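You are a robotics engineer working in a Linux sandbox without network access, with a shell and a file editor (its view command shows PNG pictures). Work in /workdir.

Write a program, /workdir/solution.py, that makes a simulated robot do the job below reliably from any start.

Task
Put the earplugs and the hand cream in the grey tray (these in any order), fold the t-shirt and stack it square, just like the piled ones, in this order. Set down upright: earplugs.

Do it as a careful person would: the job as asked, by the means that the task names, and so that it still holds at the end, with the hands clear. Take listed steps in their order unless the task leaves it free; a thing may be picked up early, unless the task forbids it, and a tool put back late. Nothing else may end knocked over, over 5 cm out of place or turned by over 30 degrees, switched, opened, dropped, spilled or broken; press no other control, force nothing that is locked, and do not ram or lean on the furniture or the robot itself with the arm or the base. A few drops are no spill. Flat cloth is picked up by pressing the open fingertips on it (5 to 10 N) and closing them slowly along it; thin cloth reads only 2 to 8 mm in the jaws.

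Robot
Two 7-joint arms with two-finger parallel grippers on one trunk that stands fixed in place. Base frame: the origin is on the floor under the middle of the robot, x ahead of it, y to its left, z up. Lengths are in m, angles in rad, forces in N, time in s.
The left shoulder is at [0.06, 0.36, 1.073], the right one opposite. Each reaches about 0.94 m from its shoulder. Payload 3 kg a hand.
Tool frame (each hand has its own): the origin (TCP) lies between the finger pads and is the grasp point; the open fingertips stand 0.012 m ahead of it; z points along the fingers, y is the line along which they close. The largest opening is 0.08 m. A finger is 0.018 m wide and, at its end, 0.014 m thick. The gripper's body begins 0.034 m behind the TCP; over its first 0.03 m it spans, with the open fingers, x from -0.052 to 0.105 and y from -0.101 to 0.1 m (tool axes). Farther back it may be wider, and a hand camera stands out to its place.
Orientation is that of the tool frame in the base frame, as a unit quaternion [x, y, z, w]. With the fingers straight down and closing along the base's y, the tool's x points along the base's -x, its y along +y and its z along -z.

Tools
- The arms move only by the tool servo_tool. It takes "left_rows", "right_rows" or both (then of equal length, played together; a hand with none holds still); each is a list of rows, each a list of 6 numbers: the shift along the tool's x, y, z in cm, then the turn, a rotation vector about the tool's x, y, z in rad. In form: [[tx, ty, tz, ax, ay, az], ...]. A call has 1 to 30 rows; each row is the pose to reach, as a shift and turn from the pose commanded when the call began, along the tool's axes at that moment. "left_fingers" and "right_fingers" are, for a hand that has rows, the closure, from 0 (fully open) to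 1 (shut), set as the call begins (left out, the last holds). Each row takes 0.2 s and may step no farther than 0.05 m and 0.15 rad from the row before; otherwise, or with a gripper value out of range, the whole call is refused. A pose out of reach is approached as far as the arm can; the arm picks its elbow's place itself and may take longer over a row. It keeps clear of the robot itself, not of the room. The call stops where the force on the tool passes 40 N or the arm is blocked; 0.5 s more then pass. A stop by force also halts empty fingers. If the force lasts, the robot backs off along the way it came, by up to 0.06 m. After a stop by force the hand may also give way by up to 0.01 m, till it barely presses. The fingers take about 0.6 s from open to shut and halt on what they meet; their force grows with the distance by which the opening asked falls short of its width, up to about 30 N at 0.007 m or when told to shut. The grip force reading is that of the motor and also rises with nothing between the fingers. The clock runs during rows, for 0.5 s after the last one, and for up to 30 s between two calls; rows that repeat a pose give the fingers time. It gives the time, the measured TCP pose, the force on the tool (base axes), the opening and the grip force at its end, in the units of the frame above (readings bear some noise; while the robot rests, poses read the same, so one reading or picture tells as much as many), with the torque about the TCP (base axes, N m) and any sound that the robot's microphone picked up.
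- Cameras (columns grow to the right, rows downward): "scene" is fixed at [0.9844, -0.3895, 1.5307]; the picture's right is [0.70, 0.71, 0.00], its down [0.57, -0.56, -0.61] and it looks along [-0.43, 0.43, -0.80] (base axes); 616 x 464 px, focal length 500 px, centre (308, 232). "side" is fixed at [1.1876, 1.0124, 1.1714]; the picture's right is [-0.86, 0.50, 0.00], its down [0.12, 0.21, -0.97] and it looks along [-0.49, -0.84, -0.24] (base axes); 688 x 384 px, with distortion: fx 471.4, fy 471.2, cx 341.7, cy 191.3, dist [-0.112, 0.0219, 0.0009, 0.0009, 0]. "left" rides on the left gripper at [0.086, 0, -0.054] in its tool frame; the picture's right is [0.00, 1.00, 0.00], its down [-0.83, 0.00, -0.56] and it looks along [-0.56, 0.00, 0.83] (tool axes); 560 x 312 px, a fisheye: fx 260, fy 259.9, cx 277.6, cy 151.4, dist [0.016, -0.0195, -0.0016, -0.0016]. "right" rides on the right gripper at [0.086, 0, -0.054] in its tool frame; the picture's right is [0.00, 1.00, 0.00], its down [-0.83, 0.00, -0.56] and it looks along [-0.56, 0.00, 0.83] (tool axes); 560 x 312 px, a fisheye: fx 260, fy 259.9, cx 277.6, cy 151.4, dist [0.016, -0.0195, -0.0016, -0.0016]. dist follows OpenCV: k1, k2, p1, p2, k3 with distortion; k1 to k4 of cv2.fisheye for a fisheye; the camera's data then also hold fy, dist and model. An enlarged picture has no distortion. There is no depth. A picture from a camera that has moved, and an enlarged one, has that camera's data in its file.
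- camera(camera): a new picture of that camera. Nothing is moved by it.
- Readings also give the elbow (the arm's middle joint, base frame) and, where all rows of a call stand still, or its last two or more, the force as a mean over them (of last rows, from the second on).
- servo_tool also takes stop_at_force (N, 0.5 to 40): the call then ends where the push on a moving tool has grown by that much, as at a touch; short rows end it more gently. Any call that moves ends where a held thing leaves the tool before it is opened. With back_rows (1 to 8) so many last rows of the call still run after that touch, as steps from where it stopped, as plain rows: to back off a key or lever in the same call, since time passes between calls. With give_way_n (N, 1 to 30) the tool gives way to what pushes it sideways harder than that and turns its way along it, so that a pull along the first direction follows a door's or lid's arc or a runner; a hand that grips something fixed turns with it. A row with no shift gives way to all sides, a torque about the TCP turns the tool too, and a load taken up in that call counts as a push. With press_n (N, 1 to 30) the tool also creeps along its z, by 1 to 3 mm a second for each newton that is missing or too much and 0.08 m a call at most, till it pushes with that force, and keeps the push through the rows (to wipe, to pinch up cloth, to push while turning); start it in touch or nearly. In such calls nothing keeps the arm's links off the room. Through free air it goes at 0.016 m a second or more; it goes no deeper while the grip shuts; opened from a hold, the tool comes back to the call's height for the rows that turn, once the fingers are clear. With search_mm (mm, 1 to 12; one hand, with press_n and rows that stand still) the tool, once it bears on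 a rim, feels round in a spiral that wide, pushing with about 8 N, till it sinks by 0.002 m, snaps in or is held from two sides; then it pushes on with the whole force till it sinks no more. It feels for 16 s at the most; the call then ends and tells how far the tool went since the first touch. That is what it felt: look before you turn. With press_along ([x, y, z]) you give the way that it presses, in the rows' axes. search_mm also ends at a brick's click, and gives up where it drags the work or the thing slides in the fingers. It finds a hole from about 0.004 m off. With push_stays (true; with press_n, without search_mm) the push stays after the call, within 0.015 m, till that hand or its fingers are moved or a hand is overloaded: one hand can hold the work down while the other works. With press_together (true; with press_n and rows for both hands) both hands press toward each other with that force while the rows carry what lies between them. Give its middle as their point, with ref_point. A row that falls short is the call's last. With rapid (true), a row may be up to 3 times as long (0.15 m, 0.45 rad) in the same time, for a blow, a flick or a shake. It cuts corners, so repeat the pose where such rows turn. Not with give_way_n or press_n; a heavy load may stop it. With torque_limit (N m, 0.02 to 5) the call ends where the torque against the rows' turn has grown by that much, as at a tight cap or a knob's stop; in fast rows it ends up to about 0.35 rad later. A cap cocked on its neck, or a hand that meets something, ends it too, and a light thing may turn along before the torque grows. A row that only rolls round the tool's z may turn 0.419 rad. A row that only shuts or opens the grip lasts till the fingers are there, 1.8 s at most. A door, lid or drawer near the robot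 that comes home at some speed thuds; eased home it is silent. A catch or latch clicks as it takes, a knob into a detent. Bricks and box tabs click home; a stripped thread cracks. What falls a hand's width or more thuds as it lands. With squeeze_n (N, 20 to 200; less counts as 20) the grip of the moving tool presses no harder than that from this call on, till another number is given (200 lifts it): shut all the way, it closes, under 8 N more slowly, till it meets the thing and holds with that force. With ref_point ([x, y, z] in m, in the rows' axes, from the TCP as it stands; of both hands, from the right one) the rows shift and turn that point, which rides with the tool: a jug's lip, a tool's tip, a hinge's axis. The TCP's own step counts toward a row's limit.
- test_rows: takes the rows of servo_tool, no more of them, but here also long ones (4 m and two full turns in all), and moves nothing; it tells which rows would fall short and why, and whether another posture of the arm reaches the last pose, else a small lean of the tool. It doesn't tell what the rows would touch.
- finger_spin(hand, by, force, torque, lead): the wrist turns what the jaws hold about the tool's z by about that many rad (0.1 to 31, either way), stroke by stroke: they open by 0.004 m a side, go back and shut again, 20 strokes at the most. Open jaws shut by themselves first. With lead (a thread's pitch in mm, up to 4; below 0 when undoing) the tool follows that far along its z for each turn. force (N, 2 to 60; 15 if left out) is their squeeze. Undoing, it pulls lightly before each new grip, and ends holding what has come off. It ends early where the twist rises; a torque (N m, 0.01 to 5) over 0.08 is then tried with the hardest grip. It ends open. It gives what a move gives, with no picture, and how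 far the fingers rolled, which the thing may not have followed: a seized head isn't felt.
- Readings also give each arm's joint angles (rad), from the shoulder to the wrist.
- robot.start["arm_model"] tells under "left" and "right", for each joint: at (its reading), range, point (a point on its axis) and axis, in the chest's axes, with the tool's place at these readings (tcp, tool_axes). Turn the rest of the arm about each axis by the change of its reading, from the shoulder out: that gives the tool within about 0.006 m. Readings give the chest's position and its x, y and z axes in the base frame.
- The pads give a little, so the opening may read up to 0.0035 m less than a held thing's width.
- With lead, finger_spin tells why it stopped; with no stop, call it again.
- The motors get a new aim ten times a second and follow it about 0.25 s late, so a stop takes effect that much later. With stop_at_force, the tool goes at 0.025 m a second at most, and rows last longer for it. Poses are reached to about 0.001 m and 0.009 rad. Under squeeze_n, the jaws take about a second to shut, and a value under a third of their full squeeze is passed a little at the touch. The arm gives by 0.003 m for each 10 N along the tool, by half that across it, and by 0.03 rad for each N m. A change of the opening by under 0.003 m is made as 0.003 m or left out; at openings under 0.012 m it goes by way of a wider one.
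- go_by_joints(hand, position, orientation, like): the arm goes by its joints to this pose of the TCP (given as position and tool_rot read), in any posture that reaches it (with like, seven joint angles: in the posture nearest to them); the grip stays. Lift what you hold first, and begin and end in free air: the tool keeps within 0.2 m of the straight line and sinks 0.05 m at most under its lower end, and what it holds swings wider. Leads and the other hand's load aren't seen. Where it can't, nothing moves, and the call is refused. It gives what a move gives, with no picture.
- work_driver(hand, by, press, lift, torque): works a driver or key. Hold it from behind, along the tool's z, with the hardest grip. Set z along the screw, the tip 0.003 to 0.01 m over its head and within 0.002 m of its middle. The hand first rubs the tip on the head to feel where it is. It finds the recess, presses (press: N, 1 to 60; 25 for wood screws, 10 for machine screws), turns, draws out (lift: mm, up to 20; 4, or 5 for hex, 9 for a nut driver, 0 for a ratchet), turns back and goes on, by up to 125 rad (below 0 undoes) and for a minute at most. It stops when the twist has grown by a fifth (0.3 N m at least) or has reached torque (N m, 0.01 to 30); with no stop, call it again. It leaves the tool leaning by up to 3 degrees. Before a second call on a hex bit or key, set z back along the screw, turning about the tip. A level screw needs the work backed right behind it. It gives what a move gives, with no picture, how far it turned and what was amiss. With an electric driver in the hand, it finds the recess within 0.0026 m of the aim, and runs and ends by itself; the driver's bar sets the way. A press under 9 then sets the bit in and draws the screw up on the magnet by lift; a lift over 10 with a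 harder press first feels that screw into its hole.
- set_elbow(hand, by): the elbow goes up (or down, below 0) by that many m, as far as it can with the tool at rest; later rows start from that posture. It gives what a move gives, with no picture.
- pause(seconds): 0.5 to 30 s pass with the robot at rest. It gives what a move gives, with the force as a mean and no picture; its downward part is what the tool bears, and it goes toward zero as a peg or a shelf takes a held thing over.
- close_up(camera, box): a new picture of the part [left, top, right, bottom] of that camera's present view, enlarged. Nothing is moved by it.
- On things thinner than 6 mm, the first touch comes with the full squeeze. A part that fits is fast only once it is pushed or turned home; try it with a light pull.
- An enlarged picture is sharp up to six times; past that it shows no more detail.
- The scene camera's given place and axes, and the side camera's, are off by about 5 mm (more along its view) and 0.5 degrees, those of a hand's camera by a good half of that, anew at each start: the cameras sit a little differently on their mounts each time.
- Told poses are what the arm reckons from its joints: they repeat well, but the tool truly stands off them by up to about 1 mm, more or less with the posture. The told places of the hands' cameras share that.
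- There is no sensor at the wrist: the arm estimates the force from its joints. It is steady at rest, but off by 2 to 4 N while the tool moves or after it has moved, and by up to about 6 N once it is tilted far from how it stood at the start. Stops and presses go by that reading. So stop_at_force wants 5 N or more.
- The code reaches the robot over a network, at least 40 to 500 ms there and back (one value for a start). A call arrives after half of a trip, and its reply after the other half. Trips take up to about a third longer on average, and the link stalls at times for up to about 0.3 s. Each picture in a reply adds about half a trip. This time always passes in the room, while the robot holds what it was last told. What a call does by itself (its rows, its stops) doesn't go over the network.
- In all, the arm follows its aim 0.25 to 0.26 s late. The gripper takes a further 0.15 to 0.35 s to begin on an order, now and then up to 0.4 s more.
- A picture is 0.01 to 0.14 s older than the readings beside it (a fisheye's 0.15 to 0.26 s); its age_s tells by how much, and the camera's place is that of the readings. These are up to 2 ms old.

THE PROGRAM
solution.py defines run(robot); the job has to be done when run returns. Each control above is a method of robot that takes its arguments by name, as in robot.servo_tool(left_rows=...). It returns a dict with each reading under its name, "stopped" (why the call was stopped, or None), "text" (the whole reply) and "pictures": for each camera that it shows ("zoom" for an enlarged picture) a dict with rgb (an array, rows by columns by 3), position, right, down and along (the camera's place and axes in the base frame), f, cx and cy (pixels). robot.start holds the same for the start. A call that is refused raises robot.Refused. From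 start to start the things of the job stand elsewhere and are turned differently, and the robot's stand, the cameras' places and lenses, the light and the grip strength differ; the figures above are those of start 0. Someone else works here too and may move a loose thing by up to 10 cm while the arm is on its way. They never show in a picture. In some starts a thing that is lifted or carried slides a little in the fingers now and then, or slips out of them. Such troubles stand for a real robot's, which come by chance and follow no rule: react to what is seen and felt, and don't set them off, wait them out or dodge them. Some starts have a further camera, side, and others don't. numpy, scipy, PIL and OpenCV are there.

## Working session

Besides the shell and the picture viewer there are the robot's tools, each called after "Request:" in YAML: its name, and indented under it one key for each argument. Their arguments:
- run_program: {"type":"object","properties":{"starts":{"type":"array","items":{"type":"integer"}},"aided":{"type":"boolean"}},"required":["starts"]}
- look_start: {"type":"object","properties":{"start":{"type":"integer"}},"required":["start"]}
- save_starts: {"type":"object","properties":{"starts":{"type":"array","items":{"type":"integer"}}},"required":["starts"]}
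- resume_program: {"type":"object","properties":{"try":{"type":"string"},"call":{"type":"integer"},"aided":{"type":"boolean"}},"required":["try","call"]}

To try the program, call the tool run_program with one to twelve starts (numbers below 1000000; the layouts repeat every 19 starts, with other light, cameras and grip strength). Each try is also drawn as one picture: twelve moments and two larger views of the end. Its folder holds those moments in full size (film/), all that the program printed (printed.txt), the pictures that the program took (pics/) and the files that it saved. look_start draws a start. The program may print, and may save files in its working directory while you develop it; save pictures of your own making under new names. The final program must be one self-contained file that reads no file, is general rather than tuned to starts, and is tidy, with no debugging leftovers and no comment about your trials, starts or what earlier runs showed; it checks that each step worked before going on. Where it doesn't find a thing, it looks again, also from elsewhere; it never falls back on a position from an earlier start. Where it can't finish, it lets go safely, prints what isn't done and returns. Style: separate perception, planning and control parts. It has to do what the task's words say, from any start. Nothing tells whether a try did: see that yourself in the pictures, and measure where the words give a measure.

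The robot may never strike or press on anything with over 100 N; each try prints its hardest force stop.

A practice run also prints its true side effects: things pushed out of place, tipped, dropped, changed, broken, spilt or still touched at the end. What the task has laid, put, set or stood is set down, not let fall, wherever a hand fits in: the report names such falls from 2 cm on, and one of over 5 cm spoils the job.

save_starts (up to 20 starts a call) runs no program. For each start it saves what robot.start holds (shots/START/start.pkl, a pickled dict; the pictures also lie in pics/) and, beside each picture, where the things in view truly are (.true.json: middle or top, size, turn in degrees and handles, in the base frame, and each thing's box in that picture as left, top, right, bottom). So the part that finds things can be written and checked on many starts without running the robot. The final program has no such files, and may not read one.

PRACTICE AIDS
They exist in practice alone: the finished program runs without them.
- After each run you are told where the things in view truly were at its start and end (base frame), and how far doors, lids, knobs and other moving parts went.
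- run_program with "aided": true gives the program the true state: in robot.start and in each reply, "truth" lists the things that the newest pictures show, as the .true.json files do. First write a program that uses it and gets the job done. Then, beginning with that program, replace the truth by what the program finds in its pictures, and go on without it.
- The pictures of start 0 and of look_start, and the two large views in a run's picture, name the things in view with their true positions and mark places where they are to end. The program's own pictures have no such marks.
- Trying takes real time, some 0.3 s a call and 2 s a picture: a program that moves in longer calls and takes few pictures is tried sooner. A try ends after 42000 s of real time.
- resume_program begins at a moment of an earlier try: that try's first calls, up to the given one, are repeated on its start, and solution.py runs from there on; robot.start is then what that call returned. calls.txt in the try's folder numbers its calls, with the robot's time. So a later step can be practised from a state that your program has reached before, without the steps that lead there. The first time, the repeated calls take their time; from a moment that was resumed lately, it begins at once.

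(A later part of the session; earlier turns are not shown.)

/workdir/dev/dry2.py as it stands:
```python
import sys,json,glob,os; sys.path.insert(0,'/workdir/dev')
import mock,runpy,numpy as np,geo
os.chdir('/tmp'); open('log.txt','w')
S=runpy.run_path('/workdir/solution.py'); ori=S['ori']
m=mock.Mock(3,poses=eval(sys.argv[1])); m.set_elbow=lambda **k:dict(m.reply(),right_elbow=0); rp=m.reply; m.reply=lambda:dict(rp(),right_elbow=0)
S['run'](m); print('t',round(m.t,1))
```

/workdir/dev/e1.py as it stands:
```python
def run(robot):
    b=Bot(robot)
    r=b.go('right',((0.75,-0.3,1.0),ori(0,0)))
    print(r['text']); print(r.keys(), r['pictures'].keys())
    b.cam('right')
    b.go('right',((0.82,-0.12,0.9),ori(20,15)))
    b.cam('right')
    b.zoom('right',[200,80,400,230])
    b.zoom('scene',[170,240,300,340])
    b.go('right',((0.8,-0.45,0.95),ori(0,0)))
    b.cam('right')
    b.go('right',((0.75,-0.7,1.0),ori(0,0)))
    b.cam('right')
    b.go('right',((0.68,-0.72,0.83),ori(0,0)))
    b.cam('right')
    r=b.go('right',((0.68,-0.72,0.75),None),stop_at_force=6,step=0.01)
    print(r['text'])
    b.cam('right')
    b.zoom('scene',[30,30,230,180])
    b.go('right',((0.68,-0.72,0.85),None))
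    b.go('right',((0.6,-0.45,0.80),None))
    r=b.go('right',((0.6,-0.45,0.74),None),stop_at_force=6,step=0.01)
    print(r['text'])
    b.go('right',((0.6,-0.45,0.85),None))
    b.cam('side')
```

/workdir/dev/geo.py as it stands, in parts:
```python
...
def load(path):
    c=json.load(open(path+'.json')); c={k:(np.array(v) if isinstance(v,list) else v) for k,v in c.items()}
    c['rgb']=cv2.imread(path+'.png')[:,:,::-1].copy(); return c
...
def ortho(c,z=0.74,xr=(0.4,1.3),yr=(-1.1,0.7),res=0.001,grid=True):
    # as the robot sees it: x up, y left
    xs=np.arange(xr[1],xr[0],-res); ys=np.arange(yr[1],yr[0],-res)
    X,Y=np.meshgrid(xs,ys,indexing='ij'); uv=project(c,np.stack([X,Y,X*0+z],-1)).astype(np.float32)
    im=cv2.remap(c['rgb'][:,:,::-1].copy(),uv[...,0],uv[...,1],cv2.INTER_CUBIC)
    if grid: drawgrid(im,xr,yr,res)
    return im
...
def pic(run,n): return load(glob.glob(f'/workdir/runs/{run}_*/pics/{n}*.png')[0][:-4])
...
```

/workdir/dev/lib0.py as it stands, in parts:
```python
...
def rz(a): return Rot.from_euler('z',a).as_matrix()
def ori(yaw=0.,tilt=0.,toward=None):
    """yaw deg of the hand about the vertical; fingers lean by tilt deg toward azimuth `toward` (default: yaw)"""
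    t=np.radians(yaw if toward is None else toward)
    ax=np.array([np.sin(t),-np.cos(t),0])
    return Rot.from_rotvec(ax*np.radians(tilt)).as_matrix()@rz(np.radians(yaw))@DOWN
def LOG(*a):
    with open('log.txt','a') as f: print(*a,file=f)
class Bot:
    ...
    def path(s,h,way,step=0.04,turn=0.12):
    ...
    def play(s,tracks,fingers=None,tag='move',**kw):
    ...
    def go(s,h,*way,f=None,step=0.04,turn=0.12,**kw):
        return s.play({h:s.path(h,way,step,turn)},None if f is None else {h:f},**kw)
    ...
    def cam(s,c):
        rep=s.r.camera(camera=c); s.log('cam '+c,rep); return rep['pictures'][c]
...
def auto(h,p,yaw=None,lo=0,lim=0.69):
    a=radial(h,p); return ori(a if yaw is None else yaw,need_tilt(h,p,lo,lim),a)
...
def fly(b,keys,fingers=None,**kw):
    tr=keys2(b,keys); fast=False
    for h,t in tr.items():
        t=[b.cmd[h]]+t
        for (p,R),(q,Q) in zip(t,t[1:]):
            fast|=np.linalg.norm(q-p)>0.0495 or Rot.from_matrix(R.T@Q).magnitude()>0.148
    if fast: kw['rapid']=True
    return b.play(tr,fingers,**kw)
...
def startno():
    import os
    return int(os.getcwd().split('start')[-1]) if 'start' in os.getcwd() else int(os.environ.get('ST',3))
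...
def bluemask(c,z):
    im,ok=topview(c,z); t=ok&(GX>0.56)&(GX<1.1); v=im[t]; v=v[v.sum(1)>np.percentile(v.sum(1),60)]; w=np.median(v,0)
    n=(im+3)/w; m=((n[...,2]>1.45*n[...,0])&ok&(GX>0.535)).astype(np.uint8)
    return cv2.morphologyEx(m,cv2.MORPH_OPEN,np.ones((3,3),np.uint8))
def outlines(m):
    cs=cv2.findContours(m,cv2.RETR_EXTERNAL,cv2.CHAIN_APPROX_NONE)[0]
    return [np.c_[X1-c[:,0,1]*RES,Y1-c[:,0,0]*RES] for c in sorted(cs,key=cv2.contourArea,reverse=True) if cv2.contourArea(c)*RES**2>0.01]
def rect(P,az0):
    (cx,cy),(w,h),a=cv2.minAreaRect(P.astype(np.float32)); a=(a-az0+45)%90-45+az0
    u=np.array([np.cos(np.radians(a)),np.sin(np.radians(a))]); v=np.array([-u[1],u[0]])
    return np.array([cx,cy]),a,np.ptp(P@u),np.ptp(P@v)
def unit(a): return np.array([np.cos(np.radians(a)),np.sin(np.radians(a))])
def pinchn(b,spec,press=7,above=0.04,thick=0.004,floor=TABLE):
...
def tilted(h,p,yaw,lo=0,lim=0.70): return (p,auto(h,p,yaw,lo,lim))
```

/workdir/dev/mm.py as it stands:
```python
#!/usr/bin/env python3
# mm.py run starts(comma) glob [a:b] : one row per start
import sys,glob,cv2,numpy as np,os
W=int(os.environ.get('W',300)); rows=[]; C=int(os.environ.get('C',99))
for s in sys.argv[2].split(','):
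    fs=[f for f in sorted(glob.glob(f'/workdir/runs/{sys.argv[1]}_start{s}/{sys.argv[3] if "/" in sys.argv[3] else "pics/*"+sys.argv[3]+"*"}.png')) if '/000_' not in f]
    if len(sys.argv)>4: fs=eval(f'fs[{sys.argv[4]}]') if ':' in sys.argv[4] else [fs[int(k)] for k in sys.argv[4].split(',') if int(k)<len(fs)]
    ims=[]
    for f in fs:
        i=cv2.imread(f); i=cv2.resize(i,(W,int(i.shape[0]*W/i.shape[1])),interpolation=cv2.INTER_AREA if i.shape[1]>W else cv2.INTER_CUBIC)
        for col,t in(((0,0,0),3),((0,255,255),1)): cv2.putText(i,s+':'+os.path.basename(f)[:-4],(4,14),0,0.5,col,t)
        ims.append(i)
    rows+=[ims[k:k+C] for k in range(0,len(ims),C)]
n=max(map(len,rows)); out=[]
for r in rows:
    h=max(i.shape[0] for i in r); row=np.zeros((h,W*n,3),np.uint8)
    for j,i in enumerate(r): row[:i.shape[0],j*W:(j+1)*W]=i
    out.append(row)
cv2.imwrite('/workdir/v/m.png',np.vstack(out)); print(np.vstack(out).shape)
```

View /workdir/v/o.png

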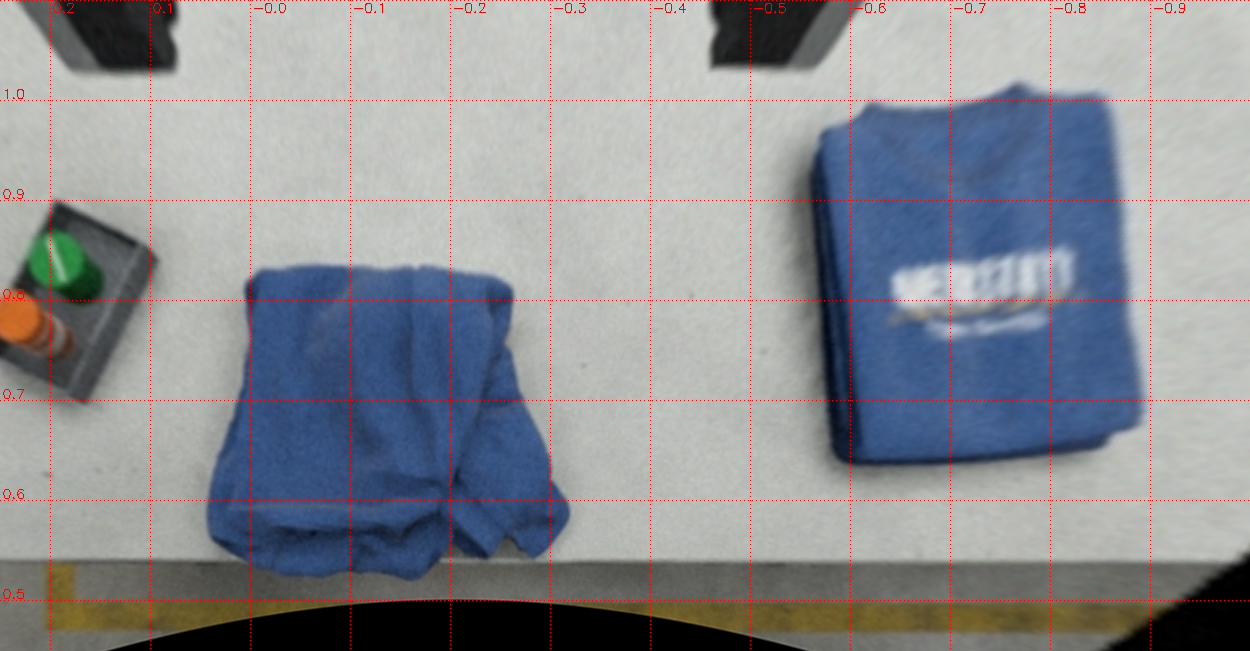

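```bash
cd /workdir; cat > dev/e15.py <<'E'
def run(robot):
    b=Bot(robot)
    fly(b,[(8,'s',{'left':((0.6,0.15,1.2),ori(0,0)),'right':((0.76,-0.25,0.9),ori(45,0))})],{'right':0.4})
    pinchn(b,{'right':((0.795,-0.225),ori(50,3),0.045)},thick=0.015)
    P=lambda x,y,z,yaw:{'right':tilted('right',(x,y,z),yaw)}
    fly(b,[(4,'i',P(0.83,-0.28,0.765,40)),(6,'o',P(0.85,-0.46,0.77,10))])
    b.cam('scene')
    fly(b,[(3,'i',P(0.85,-0.53,0.81,5)),(7,'o',P(0.79,-0.72,0.805,-25))])
    b.cam('scene')
    fly(b,[(8,'s',P(0.66,-0.82,0.805,-55))])
    b.cam('scene')
    fly(b,[(1,'l',{'right':(None,None)}),(2,'l',{'right':(b.cmd['right'][0]+[0,0,0.06],None)})],{'right':0.4})
    fly(b,[(12,'s',{'right':((0.62,-0.7,1.2),ori(0,0))})],{'right':0})
    b.cam('scene'); b.cam('right')
E
cat dev/lib0.py dev/e15.py > solution.py; python3 dev/dry2.py "{'left':((0.45,0.35,1.1),ori(-30)),'right':((0.58,-0.2,1.15),ori(0))}"
```

```text
t 19.8
```

Request:
resume_program:
  try: "020_start3"
  call: 76
  aided: true

```text
start 3: the program ran to its end; ended at 166 s after 15 calls; force stops 0; side effects: none; picture: runs/021_start3/film.png
truly, at the start (base frame, m): earplugs middle [0.603, -0.047, 0.763], turned -114.0 degrees; grey tray top [0.799, 0.187, 0.744], turned -117.0 degrees; hand cream middle [0.71, 0.01, 0.755], turned 18.0 degrees; work t-shirt middle [0.79, -0.291, 0.757], its own corners (two of the hem, then the upper outer ends) [[0.758, -0.438, 0.742], [0.78, -0.432, 0.741], [0.596, -0.231, 0.741], [0.687, -0.324, 0.746]], the middle of its top edge [0.854, -0.038, 0.746], 32% lying open; grey tray middle [0.799, 0.187, 0.752], turned -117.0 degrees
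truly, at the end (base frame, m): earplugs middle [0.762, 0.206, 0.767], turned -114.0 degrees; grey tray top [0.799, 0.186, 0.744], turned -117.0 degrees; hand cream middle [0.827, 0.183, 0.759], turned 19.0 degrees; work t-shirt middle [0.752, -0.703, 0.783], its own corners (two of the hem, then the upper outer ends) [[0.737, -0.772, 0.798], [0.8, -0.619, 0.759], [0.842, -0.589, 0.76], [0.618, -0.571, 0.746]], the middle of its top edge [0.764, -0.586, 0.742], 26% lying open
```

```bash
cd /workdir; grep -v "^      T" runs/021_start3/log.txt | cut -c1-200; W=500 C=3 python3 dev/mm.py 021 3 "_" -5:
```

```text
[1] move t=147.8 w=58970 | l 0.599,0.150,1.201 F-1,1,-0 o80.0 g0 | r 0.759,-0.251,0.900 F1,-1,1 o47.7 g0
[2] approach t=149.6 w=58984 | l 0.599,0.150,1.201 F-1,-1,-1 o80.0 g0 | r 0.795,-0.227,0.769 F-0,0,3 o44.8 g0
[3] press t=150.8 w=58998 | l 0.599,0.150,1.201 F-1,-1,-1 o80.0 g0 | r 0.795,-0.227,0.765 F0,0,3 o44.8 g0
[4] press t=151.9 w=59015 | l 0.599,0.150,1.201 F-1,-1,-1 o80.0 g0 | r 0.795,-0.227,0.763 F1,0,4 o44.8 g0
[5] close t=153.9 w=59044 | l 0.599,0.150,1.201 F-1,0,0 o80.0 g0 | r 0.795,-0.225,0.761 F-0,1,7 o6.4 g30
[6] move t=156.4 w=59091 | l 0.599,0.150,1.201 F1,-0,-0 o80.0 g0 | r 0.848,-0.461,0.768 F2,1,1 o6.1 g29
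[7] cam scene t=None w=59092
[8] move t=159.2 w=59139 | l 0.599,0.150,1.201 F0,0,0 o80.0 g0 | r 0.788,-0.720,0.805 F2,4,2 o6.1 g28
[9] cam scene t=None w=59140
[10] move t=161.4 w=59179 | l 0.599,0.150,1.201 F-0,-1,0 o80.0 g0 | r 0.658,-0.820,0.806 F2,2,1 o6.1 g28
[11] cam scene t=None w=59181
[12] move t=163.0 w=59209 | l 0.600,0.150,1.201 F0,-1,-1 o80.0 g0 | r 0.657,-0.820,0.865 F1,0,0 o48.0 g0
[13] move t=165.9 w=59212 | l 0.599,0.150,1.201 F-0,-0,0 o80.0 g0 | r 0.618,-0.697,1.199 F1,-1,-1 o80.0 g0
[14] cam scene t=None w=59213
[15] cam right t=None w=59214
(752, 1500, 3)
```

View /workdir/v/m.png

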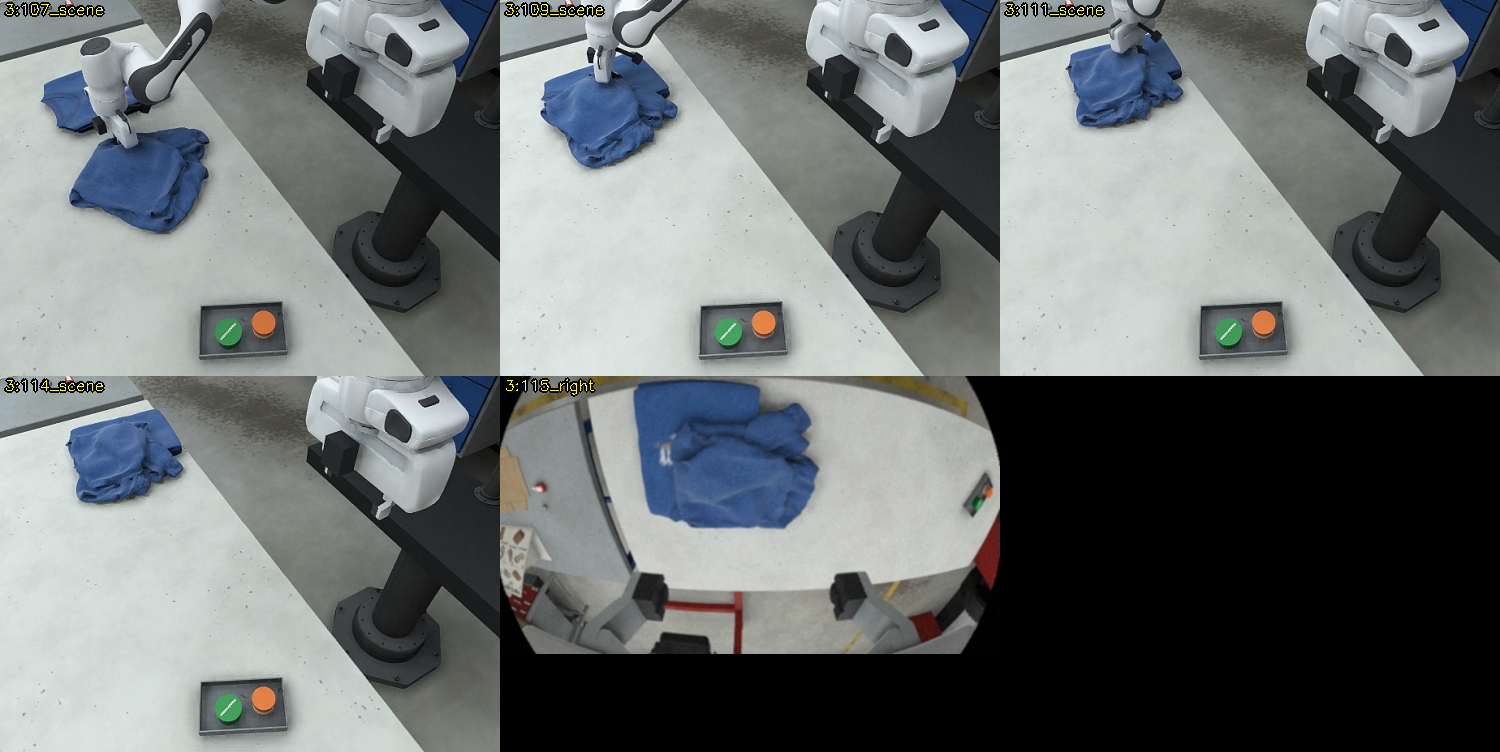

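```bash
cd /workdir; python3 - <<'E'
import sys; sys.path.insert(0,'dev')
from geo import *
k=dict(xr=(0.5,1.05),res=0.001)
ims=[ortho(pic('020','097'),z=0.76,yr=(-0.4,0.1),**k),ortho(pic('021','107'),z=0.76,yr=(-0.6,-0.1),**k),ortho(pic('021','115'),z=0.795,yr=(-0.95,-0.45),**k)]
cv2.imwrite('v/o.png',np.hstack([i[:550,:500] for i in ims]))
E
grep -A1 "^\[[2-9]\]\|^\[1[0-5]\]" runs/021_start3/log.txt | cut -c1-170
```

```text
[2] approach t=149.6 w=58984 | l 0.599,0.150,1.201 F-1,-1,-1 o80.0 g0 | r 0.795,-0.227,0.769 F-0,0,3 o44.8 g0
      T hem 0.731,-0.152,0.752 0.576,-0.077,0.769 cuff 0.555,-0.039,0.760 0.560,-0.301,0.742 neck 0.578,-0.138,0.746 top 0.799 open 0.27
[3] press t=150.8 w=58998 | l 0.599,0.150,1.201 F-1,-1,-1 o80.0 g0 | r 0.795,-0.227,0.765 F0,0,3 o44.8 g0
      T hem 0.731,-0.152,0.752 0.577,-0.077,0.769 cuff 0.555,-0.040,0.760 0.560,-0.301,0.743 neck 0.578,-0.138,0.746 top 0.799 open 0.27
[4] press t=151.9 w=59015 | l 0.599,0.150,1.201 F-1,-1,-1 o80.0 g0 | r 0.795,-0.227,0.763 F1,0,4 o44.8 g0
      T hem 0.731,-0.152,0.752 0.577,-0.078,0.768 cuff 0.555,-0.040,0.761 0.560,-0.301,0.743 neck 0.578,-0.138,0.746 top 0.799 open 0.27
[5] close t=153.9 w=59044 | l 0.599,0.150,1.201 F-1,0,0 o80.0 g0 | r 0.795,-0.225,0.761 F-0,1,7 o6.4 g30
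      T hem 0.739,-0.156,0.752 0.581,-0.081,0.767 cuff 0.561,-0.040,0.761 0.561,-0.299,0.742 neck 0.579,-0.138,0.745 top 0.801 open 0.27
[6] move t=156.4 w=59091 | l 0.599,0.150,1.201 F1,-0,-0 o80.0 g0 | r 0.848,-0.461,0.768 F2,1,1 o6.1 g29
      T hem 0.853,-0.371,0.752 0.778,-0.211,0.760 cuff 0.791,-0.168,0.762 0.622,-0.358,0.745 neck 0.736,-0.247,0.745 top 0.8 open 0.28
[7] cam scene t=None w=59092
      T hem 0.853,-0.371,0.752 0.778,-0.212,0.760 cuff 0.791,-0.168,0.762 0.622,-0.358,0.745 neck 0.736,-0.247,0.745 top 0.8 open 0.28
[8] move t=159.2 w=59139 | l 0.599,0.150,1.201 F0,0,0 o80.0 g0 | r 0.788,-0.720,0.805 F2,4,2 o6.1 g28
      T hem 0.843,-0.647,0.797 0.846,-0.479,0.755 cuff 0.875,-0.437,0.762 0.658,-0.501,0.746 neck 0.801,-0.470,0.745 top 0.829 open 0.26
[9] cam scene t=None w=59140
      T hem 0.843,-0.647,0.797 0.846,-0.479,0.755 cuff 0.875,-0.437,0.762 0.658,-0.501,0.746 neck 0.801,-0.470,0.745 top 0.829 open 0.26
[10] move t=161.4 w=59179 | l 0.599,0.150,1.201 F-0,-1,0 o80.0 g0 | r 0.658,-0.820,0.806 F2,2,1 o6.1 g28
      T hem 0.735,-0.775,0.798 0.799,-0.619,0.761 cuff 0.842,-0.589,0.759 0.618,-0.571,0.747 neck 0.764,-0.586,0.742 top 0.83 open 0.26
[11] cam scene t=None w=59181
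      T hem 0.735,-0.775,0.798 0.799,-0.619,0.761 cuff 0.842,-0.589,0.759 0.618,-0.571,0.747 neck 0.764,-0.586,0.742 top 0.83 open 0.26
[12] move t=163.0 w=59209 | l 0.600,0.150,1.201 F0,-1,-1 o80.0 g0 | r 0.657,-0.820,0.865 F1,0,0 o48.0 g0
      T hem 0.737,-0.772,0.798 0.800,-0.619,0.759 cuff 0.842,-0.589,0.760 0.618,-0.571,0.746 neck 0.764,-0.586,0.742 top 0.831 open 0.26
[13] move t=165.9 w=59212 | l 0.599,0.150,1.201 F-0,-0,0 o80.0 g0 | r 0.618,-0.697,1.199 F1,-1,-1 o80.0 g0
      T hem 0.737,-0.772,0.798 0.800,-0.619,0.759 cuff 0.842,-0.589,0.760 0.618,-0.571,0.746 neck 0.764,-0.586,0.742 top 0.831 open 0.26
[14] cam scene t=None w=59213
      T hem 0.737,-0.772,0.798 0.800,-0.619,0.759 cuff 0.842,-0.589,0.760 0.618,-0.571,0.746 neck 0.764,-0.586,0.742 top 0.831 open 0.26
[15] cam right t=None w=59214
```

View /workdir/v/o.png

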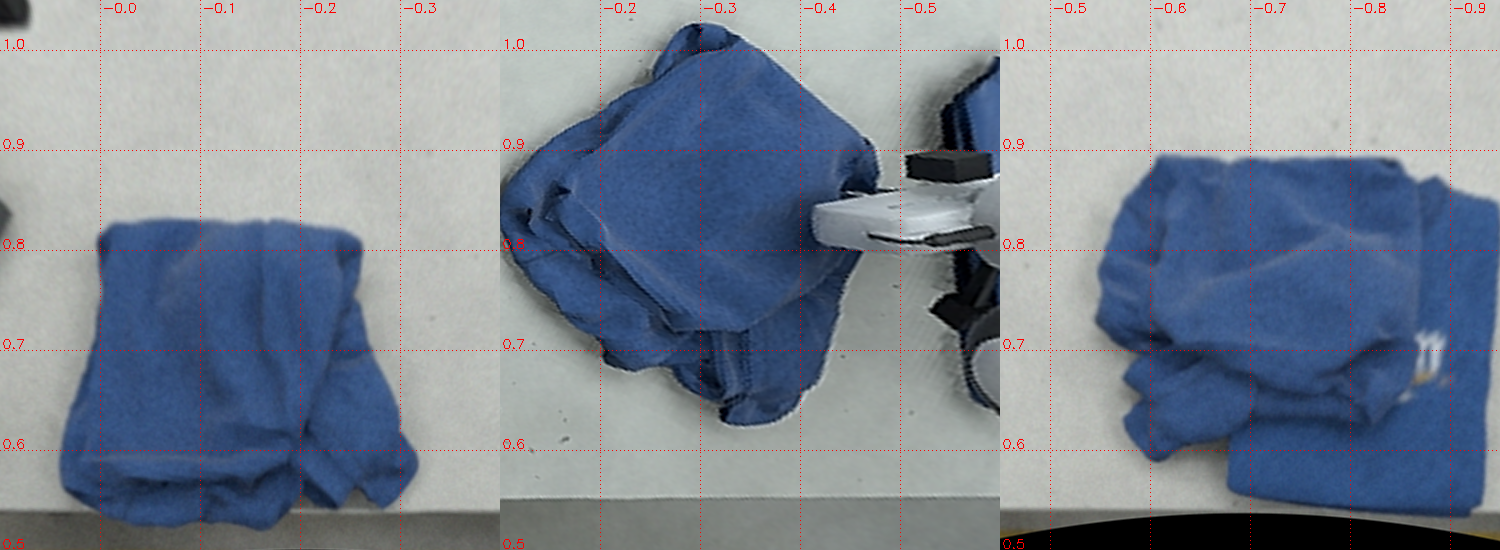

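```bash
cd /workdir; python3 - <<'E'
import sys; sys.path.insert(0,'dev')
from geo import *
k=dict(xr=(0.45,1.05),res=0.0015,z=0.779,yr=(-1.0,-0.4))
ims=[ortho(pic('021',n),**k) for n in('096','107','109','111','114')]
ims+=[ortho(pic('021','115'),**k)]
ims=[i[:400,:400] for i in ims]
cv2.imwrite('v/o.png',np.vstack([np.hstack(ims[:3]),np.hstack(ims[3:])]))
E
cat runs/021_start3/printed.txt | tail; cat dev/e11.py | head -40
```

```text
def run(robot):
    b=Bot(robot)
    b.go('right',((0.62,-0.64,1.2),ori(0,0)),f=0,step=0.048)
    b.cam('right')
    b.go2((((0.56,0.1,1.15),ori(0,-10)),((0.56,-0.25,1.15),ori(0,-10))),step=0.048)
    b.cam('right'); b.cam('left')Traceback (most recent call last):
  File "<stdin>", line 4, in <module>
  File "/workdir/dev/geo.py", line 52, in pic
    def pic(run,n): return load(glob.glob(f'/workdir/runs/{run}_*/pics/{n}*.png')[0][:-4])
                                ~~~~~~~~~~~~~~~~~~~~~~~~~~~~~~~~~~~~~~~~~~~~~~~~~^^^
IndexError: list index out of range
```

View /workdir/v/o.png

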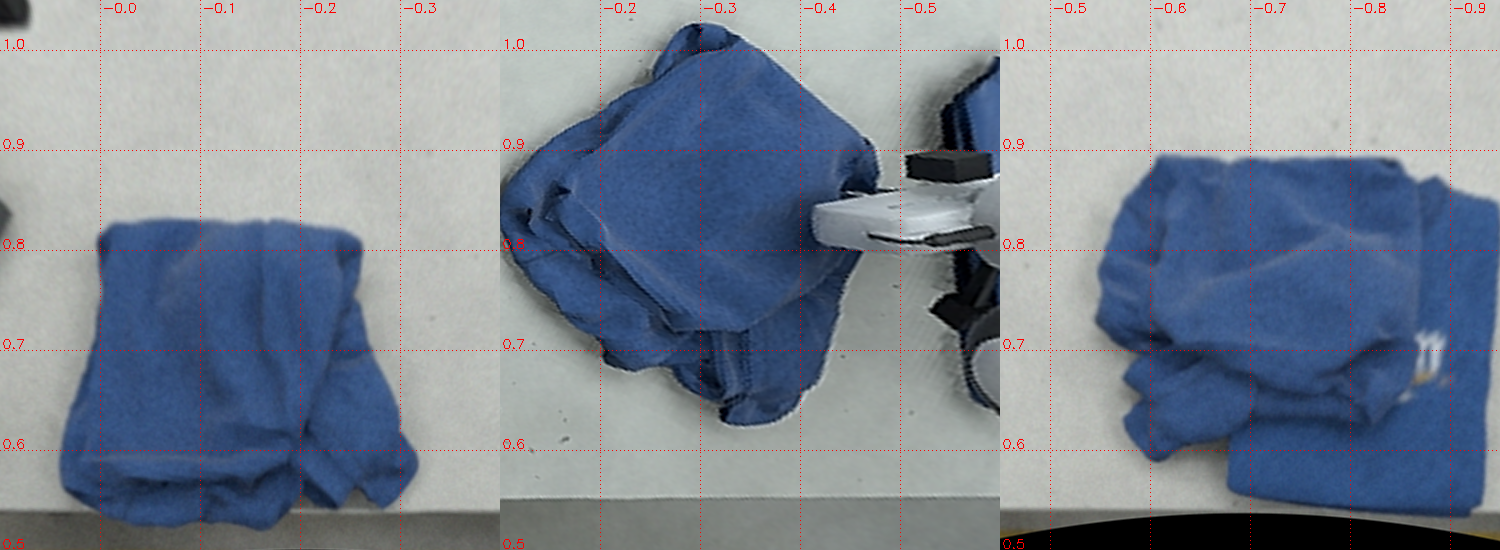

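```bash
cd /workdir; ls runs/021_start3/pics | grep png | tr '\n' ' '; python3 - <<'E'
import sys; sys.path.insert(0,'dev')
from geo import *
k=dict(xr=(0.45,1.05),res=0.0015,z=0.779,yr=(-1.0,-0.4))
ims=[ortho(pic('020','096'),**k)]+[ortho(pic('021',n),**k) for n in('107','109','111','114','115')]
ims=[i[:400,:400] for i in ims]
cv2.imwrite('v/o.png',np.vstack([np.hstack(ims[:3]),np.hstack(ims[3:])]))
E
grep -l -i "pile" dev/e*.py; cat dev/e10.py | head -30
```

```text
099_right.png 107_scene.png 109_scene.png 111_scene.png 114_scene.png 115_right.png dev/e12.py
def run(robot):
    b=Bot(robot); mode='abcd'[tryno()%4]; LOG('mode',mode)
    release(b,SH,up=0.12)
    for o,L,R in ((0.02,(0.72,-0.05),(0.80,-0.42)),(0.035,(0.78,-0.06),(0.73,-0.40)),(0.05,(0.70,-0.10),(0.86,-0.36))):
        pinchm(b,{'left':(L,auto('left',[*L,0.756],lim=0.705),o),'right':(R,auto('right',[*R,0.756],lim=0.705),o)},mode)
        P={h:b.cmd[h][0] for h in SH}
        fly(b,[(2,'l',{h:(P[h]+[0,0,0.06],None) for h in SH})],tag='lift')
        b.cam('scene')
        fly(b,[(2,'l',{h:(P[h]+[0,0,0.008],None) for h in SH})],tag='down')
        fly(b,[(1,'l',{h:(None,None) for h in SH}),(2,'l',{h:(P[h]+[0,0,0.06],None) for h in SH})],{h:1-0.04/0.08 for h in SH},tag='release')
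    fly(b,[(5,'s',{'left':((0.55,0.1,1.1),ori(0,0)),'right':((0.55,-0.45,1.1),ori(0,0))})],{'left':0,'right':0})
    b.cam('scene')
```

View /workdir/v/o.png

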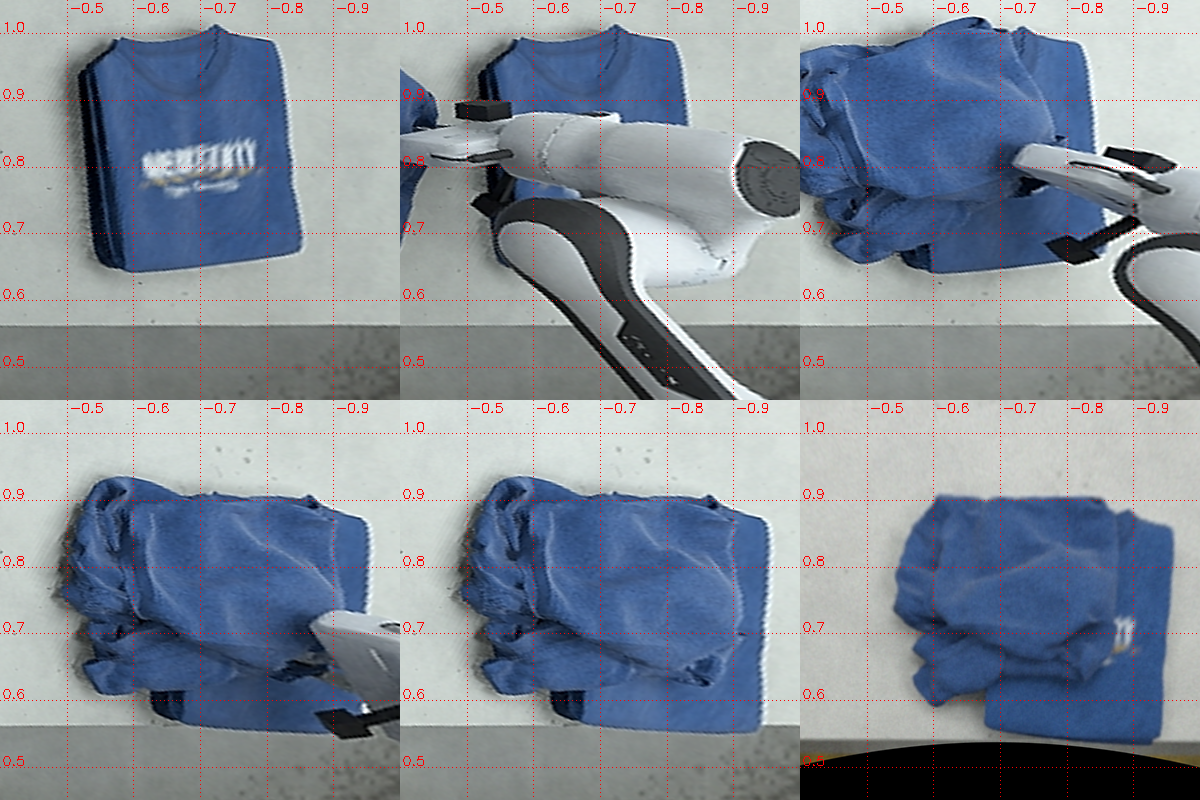

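```bash
cd /workdir; python3 - <<'E'
import sys; sys.path.insert(0,'dev')
from geo import *
rows=[]
for st,run in((3,'016'),(4,'016'),(0,'016'),(1,'016')):
    fs=sorted(glob.glob(f'runs/{run}_start{st}/pics/*.png')); fs=[f for f in fs if '/000_' not in f]
    k=dict(xr=(0.45,1.3),res=0.003,z=0.74)
    L=ortho(load([f for f in fs if 'left' in f][-1][:-4]),yr=(-0.2,0.9),**k); R=ortho(load([f for f in fs if 'right' in f][0][:-4]),yr=(-1.3,-0.2),**k)
    rows.append(np.hstack([L,R]))
cv2.imwrite('v/o.png',np.vstack([np.hstack(rows[:2]),np.hstack(rows[2:])]))
E
```

```text
(no output)
```

View /workdir/v/o.png

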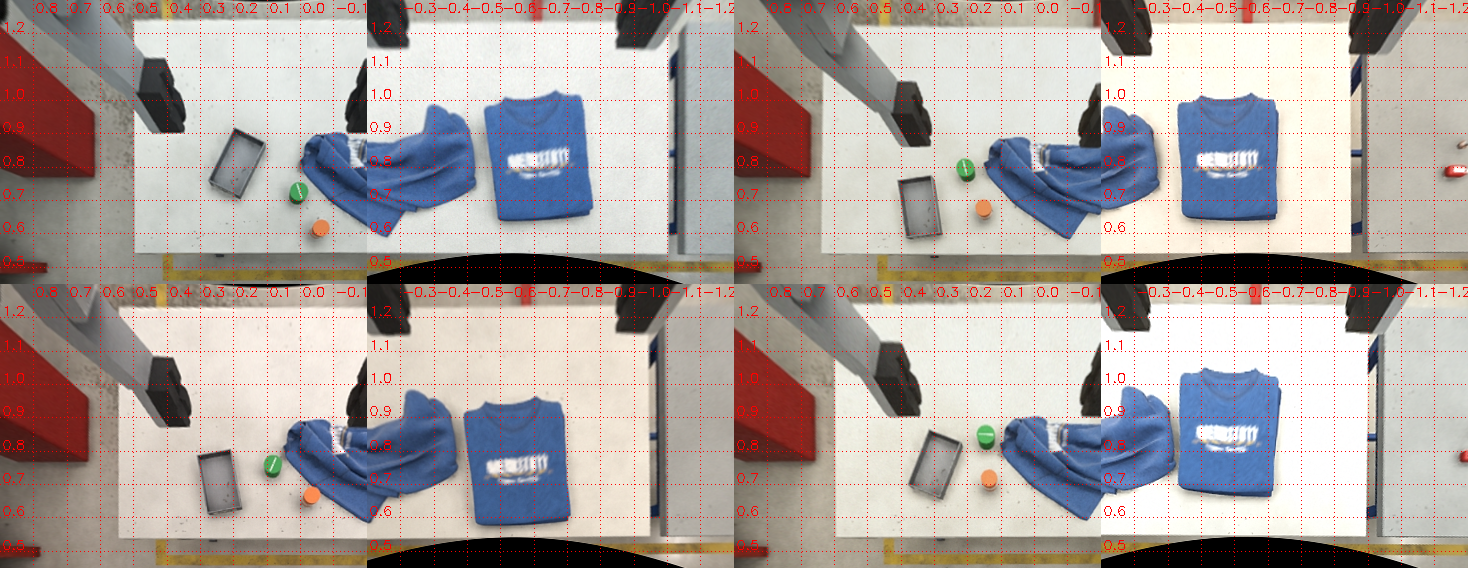

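```bash
cd /workdir; grep -n "press_n=1[0-9]\|0\.779\|-0\.7[0-9]" dev/e[1-9].py | cut -c1-260; grep -n -B3 -A8 "0\.79[0-9] F" runs/00[2-9]_start3/log.txt | grep -v "  T " | grep -- "-0\.[67][0-9][0-9],0\.7[89]" | head -20 | cut -c1-220
```

```text
dev/e1.py:14:    b.go('right',((0.68,-0.72,0.83),ori(0,0)))
dev/e1.py:16:    r=b.go('right',((0.68,-0.72,0.75),None),stop_at_force=6,step=0.01)
dev/e1.py:20:    b.go('right',((0.68,-0.72,0.85),None))grep: runs/00[2-9]_start3/log.txt: No such file or directory
```

```bash
cd /workdir; sed -n 8,24p dev/e1.py; ls runs/002_start3; head -40 runs/002_start3/printed.txt | cut -c1-220
```

```text
    b.zoom('right',[200,80,400,230])
    b.zoom('scene',[170,240,300,340])
    b.go('right',((0.8,-0.45,0.95),ori(0,0)))
    b.cam('right')
    b.go('right',((0.75,-0.7,1.0),ori(0,0)))
    b.cam('right')
    b.go('right',((0.68,-0.72,0.83),ori(0,0)))
    b.cam('right')
    r=b.go('right',((0.68,-0.72,0.75),None),stop_at_force=6,step=0.01)
    print(r['text'])
    b.cam('right')
    b.zoom('scene',[30,30,230,180])
    b.go('right',((0.68,-0.72,0.85),None))
    b.go('right',((0.6,-0.45,0.80),None))
    r=b.go('right',((0.6,-0.45,0.74),None),stop_at_force=6,step=0.01)
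    print(r['text'])
    b.go('right',((0.6,-0.45,0.85),None))
picshead: cannot open 'runs/002_start3/printed.txt' for reading: No such file or directory
```

```bash
cd /workdir; cat > dev/e16.py <<'E'
def seepile(b,y=-0.72):
    b.go('right',((None) if 0 else (b.cmd['right'][0]+[0,0,0.08]),None),((0.62,y,1.2),ori(0)),step=0.048,f=0)
    P=[rect(P,0) for P in outlines(bluemask(b.cam('right'),0.775))]; p=min(P,key=lambda r:r[0][1]); LOG('pile',np.round(p[0],3),np.round(p[1:],3)); return p
def run(robot):
    b=Bot(robot); V=[3,6,9,10,14,18].index(startno())
    c,a,l,w=seepile(b); u=unit(a); v=unit(a+90)
    if V<4:
        N=(4,8,14,20)[V]; p=c-u*0.10
        b.go('right',((*p,0.82),ori(a)),f=0); b.go('right',((*p,0.793),None),step=0.01)
        b.play({'right':[b.cmd['right']]*4},press_n=N,tag='press')
        q=b.cmd['right'][0]
        b.go('right',(q+[0,-0.08,0],None),step=0.01,press_n=N,tag='drag')
        c,a,l,w=seepile(b); u=unit(a); p=c
        b.go('right',((*p,0.82),auto('right',(*p,0.79),a,lim=0.70)),f=0); b.go('right',((*p,0.795),None),step=0.01)
        b.play({'right':[b.cmd['right']]*4},press_n=N,tag='press')
        q,R=b.cmd['right']
        b.go('right',(q+[-0.05,0,0],None),step=0.01,press_n=N,tag='drag')
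        b.go('right',(None,rz(0.5)@R),turn=0.06,press_n=N,tag='turn')
        seepile(b)
    else:
        z=(0.757,0.775)[V-4]; p=c-u*(l/2+0.04)+v*0.0
        R=ori(a,20)
        b.go('right',((*p,0.85),R),((*p,z),R),f=0)
        b.go('right',((*(p+u*0.08),z),R),step=0.01,tag='push')
        b.go('right',((*(p+u*0.05),z),R))
        c,a,l,w=seepile(b); u=unit(a); v=unit(a+90)
        p=c-u*(l/2+0.04)-v*0.1; R=ori(a,20)
        b.go('right',((*p,0.85),R),f=1); b.go('right',((*p,z),R))
        b.go('right',((*(p+u*0.09),z),R),step=0.01,tag='push')
        b.go('right',((*(p+u*0.05),z),R))
        seepile(b)
E
cat dev/lib0.py dev/e16.py > solution.py
```

```text
(no output)
```

Request:
run_program:
  starts: [3,6,9,10,14,18]

```text
start 3: the program ran to its end; ended at 28 s after 15 calls; force stops 0; side effects: tee pile was pushed out of place; picture: runs/022_start3/film.png
truly, at the start (base frame, m): earplugs middle [0.603, -0.047, 0.763], turned -114.0 degrees; grey tray top [0.799, 0.187, 0.744], turned -117.0 degrees; hand cream middle [0.71, 0.01, 0.755], turned 18.0 degrees; work t-shirt middle [0.79, -0.291, 0.757], its own corners (two of the hem, then the upper outer ends) [[0.758, -0.438, 0.742], [0.78, -0.432, 0.741], [0.596, -0.231, 0.741], [0.687, -0.324, 0.746]], the middle of its top edge [0.854, -0.038, 0.746], 32% lying open; grey tray middle [0.799, 0.187, 0.752], turned -117.0 degrees
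truly, at the end (base frame, m): earplugs middle [0.603, -0.047, 0.763], turned -114.0 degrees; grey tray top [0.799, 0.187, 0.744], turned -117.0 degrees; hand cream middle [0.71, 0.01, 0.755], turned 18.0 degrees; work t-shirt middle [0.79, -0.291, 0.757], its own corners (two of the hem, then the upper outer ends) [[0.758, -0.438, 0.742], [0.78, -0.432, 0.741], [0.596, -0.231, 0.741], [0.687, -0.324, 0.746]], the middle of its top edge [0.854, -0.038, 0.746], 32% lying open; grey tray middle [0.799, 0.187, 0.752], turned -117.0 degrees; folded work t-shirt middle [0.755, -0.753, 0.769], turned -72.0 degrees

start 6: the program ran to its end; ended at 31 s after 15 calls; force stops 1, the hardest at 40 N; side effects: tee pile was pushed out of place; picture: runs/022_start6/film.png
truly, at the start (base frame, m): earplugs middle [0.629, -0.076, 0.763], turned 23.0 degrees; grey tray top [0.709, 0.187, 0.744], turned -104.0 degrees; hand cream middle [0.687, 0.001, 0.755], turned 177.0 degrees; work t-shirt middle [0.79, -0.291, 0.757], its own corners (two of the hem, then the upper outer ends) [[0.758, -0.438, 0.742], [0.78, -0.432, 0.741], [0.596, -0.231, 0.741], [0.687, -0.324, 0.746]], the middle of its top edge [0.854, -0.038, 0.746], 32% lying open; grey tray middle [0.709, 0.187, 0.752], turned -104.0 degrees
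truly, at the end (base frame, m): earplugs middle [0.629, -0.076, 0.763], turned 23.0 degrees; grey tray top [0.709, 0.187, 0.744], turned -104.0 degrees; hand cream middle [0.687, 0.001, 0.755], turned 177.0 degrees; work t-shirt middle [0.79, -0.291, 0.757], its own corners (two of the hem, then the upper outer ends) [[0.758, -0.438, 0.742], [0.78, -0.432, 0.741], [0.596, -0.231, 0.741], [0.687, -0.324, 0.746]], the middle of its top edge [0.854, -0.038, 0.746], 32% lying open; grey tray middle [0.709, 0.187, 0.752], turned -104.0 degrees; folded work t-shirt middle [0.741, -0.78, 0.769], turned -82.0 degrees

start 9: the program ran to its end; ended at 29 s after 15 calls; force stops 0; side effects: tee pile was pushed out of place; picture: runs/022_start9/film.png
truly, at the start (base frame, m): earplugs middle [0.639, -0.041, 0.763], turned 42.0 degrees; grey tray top [0.81, 0.223, 0.744], turned -118.0 degrees; hand cream middle [0.771, 0.092, 0.755], turned -168.0 degrees; work t-shirt middle [0.79, -0.291, 0.757], its own corners (two of the hem, then the upper outer ends) [[0.758, -0.438, 0.742], [0.78, -0.432, 0.741], [0.596, -0.231, 0.741], [0.687, -0.324, 0.746]], the middle of its top edge [0.854, -0.038, 0.746], 32% lying open
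truly, at the end (base frame, m): earplugs middle [0.639, -0.041, 0.763], turned 42.0 degrees; grey tray top [0.81, 0.223, 0.744], turned -118.0 degrees; hand cream middle [0.771, 0.092, 0.755], turned -168.0 degrees; work t-shirt middle [0.79, -0.291, 0.757], its own corners (two of the hem, then the upper outer ends) [[0.758, -0.438, 0.742], [0.78, -0.432, 0.741], [0.596, -0.231, 0.741], [0.687, -0.324, 0.746]], the middle of its top edge [0.854, -0.038, 0.746], 32% lying open; folded work t-shirt middle [0.752, -0.797, 0.769], turned -83.0 degrees

start 10: the program ran to its end; ended at 29 s after 15 calls; force stops 1, the hardest at 40 N; side effects: tee pile was pushed out of place; picture: runs/022_start10/film.png
truly, at the start (base frame, m): earplugs middle [0.613, 0.059, 0.763], turned 1.0 degrees; grey tray top [0.754, 0.183, 0.744], turned -96.0 degrees; hand cream middle [0.765, 0.05, 0.755], turned 58.0 degrees; work t-shirt middle [0.79, -0.291, 0.757], its own corners (two of the hem, then the upper outer ends) [[0.758, -0.438, 0.742], [0.78, -0.432, 0.741], [0.596, -0.231, 0.741], [0.687, -0.324, 0.746]], the middle of its top edge [0.854, -0.038, 0.746], 32% lying open; grey tray middle [0.754, 0.183, 0.752], turned -96.0 degrees
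truly, at the end (base frame, m): earplugs middle [0.613, 0.059, 0.763], turned 1.0 degrees; grey tray top [0.754, 0.183, 0.744], turned -96.0 degrees; hand cream middle [0.765, 0.05, 0.755], turned 58.0 degrees; work t-shirt middle [0.79, -0.291, 0.757], its own corners (two of the hem, then the upper outer ends) [[0.758, -0.438, 0.742], [0.78, -0.432, 0.741], [0.596, -0.231, 0.741], [0.687, -0.324, 0.746]], the middle of its top edge [0.854, -0.038, 0.746], 32% lying open; grey tray middle [0.754, 0.183, 0.752], turned -96.0 degrees; folded work t-shirt middle [0.737, -0.792, 0.769], turned -94.0 degrees

start 14: the program ran to its end; ended at 27 s after 13 calls; force stops 0; side effects: tee pile was pushed out of place; picture: runs/022_start14/film.png
truly, at the start (base frame, m): earplugs middle [0.6, 0.01, 0.763], turned 109.0 degrees; grey tray top [0.784, 0.215, 0.744], turned -112.0 degrees; hand cream middle [0.687, 0.074, 0.755], turned -47.0 degrees; work t-shirt middle [0.79, -0.291, 0.757], its own corners (two of the hem, then the upper outer ends) [[0.758, -0.438, 0.742], [0.78, -0.432, 0.741], [0.596, -0.231, 0.741], [0.687, -0.324, 0.746]], the middle of its top edge [0.854, -0.038, 0.746], 32% lying open; grey tray middle [0.784, 0.215, 0.752], turned -112.0 degrees
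truly, at the end (base frame, m): earplugs middle [0.6, 0.01, 0.763], turned 109.0 degrees; grey tray top [0.784, 0.215, 0.744], turned -112.0 degrees; hand cream middle [0.687, 0.074, 0.755], turned -47.0 degrees; work t-shirt middle [0.79, -0.291, 0.757], its own corners (two of the hem, then the upper outer ends) [[0.758, -0.438, 0.742], [0.78, -0.432, 0.741], [0.596, -0.231, 0.741], [0.687, -0.324, 0.746]], the middle of its top edge [0.854, -0.038, 0.746], 32% lying open; grey tray middle [0.784, 0.215, 0.752], turned -112.0 degrees

start 18: the program ran to its end; ended at 23 s after 13 calls; force stops 0; side effects: none; picture: runs/022_start18/film.png
truly, at the start (base frame, m): earplugs middle [0.61, 0.075, 0.763], turned -83.0 degrees; grey tray top [0.771, 0.18, 0.744], turned -99.0 degrees; hand cream middle [0.618, -0.027, 0.755], turned 0.0 degrees; work t-shirt middle [0.79, -0.291, 0.757], its own corners (two of the hem, then the upper outer ends) [[0.758, -0.438, 0.742], [0.78, -0.432, 0.741], [0.596, -0.231, 0.741], [0.687, -0.324, 0.746]], the middle of its top edge [0.854, -0.038, 0.746], 32% lying open; grey tray middle [0.771, 0.18, 0.752], turned -99.0 degrees
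truly, at the end (base frame, m): earplugs middle [0.61, 0.075, 0.763], turned -83.0 degrees; grey tray top [0.771, 0.18, 0.744], turned -99.0 degrees; hand cream middle [0.618, -0.027, 0.755], turned 0.0 degrees; work t-shirt middle [0.79, -0.291, 0.757], its own corners (two of the hem, then the upper outer ends) [[0.758, -0.438, 0.742], [0.78, -0.432, 0.741], [0.596, -0.231, 0.741], [0.687, -0.324, 0.746]], the middle of its top edge [0.854, -0.038, 0.746], 32% lying open; grey tray middle [0.771, 0.18, 0.752], turned -99.0 degrees
```

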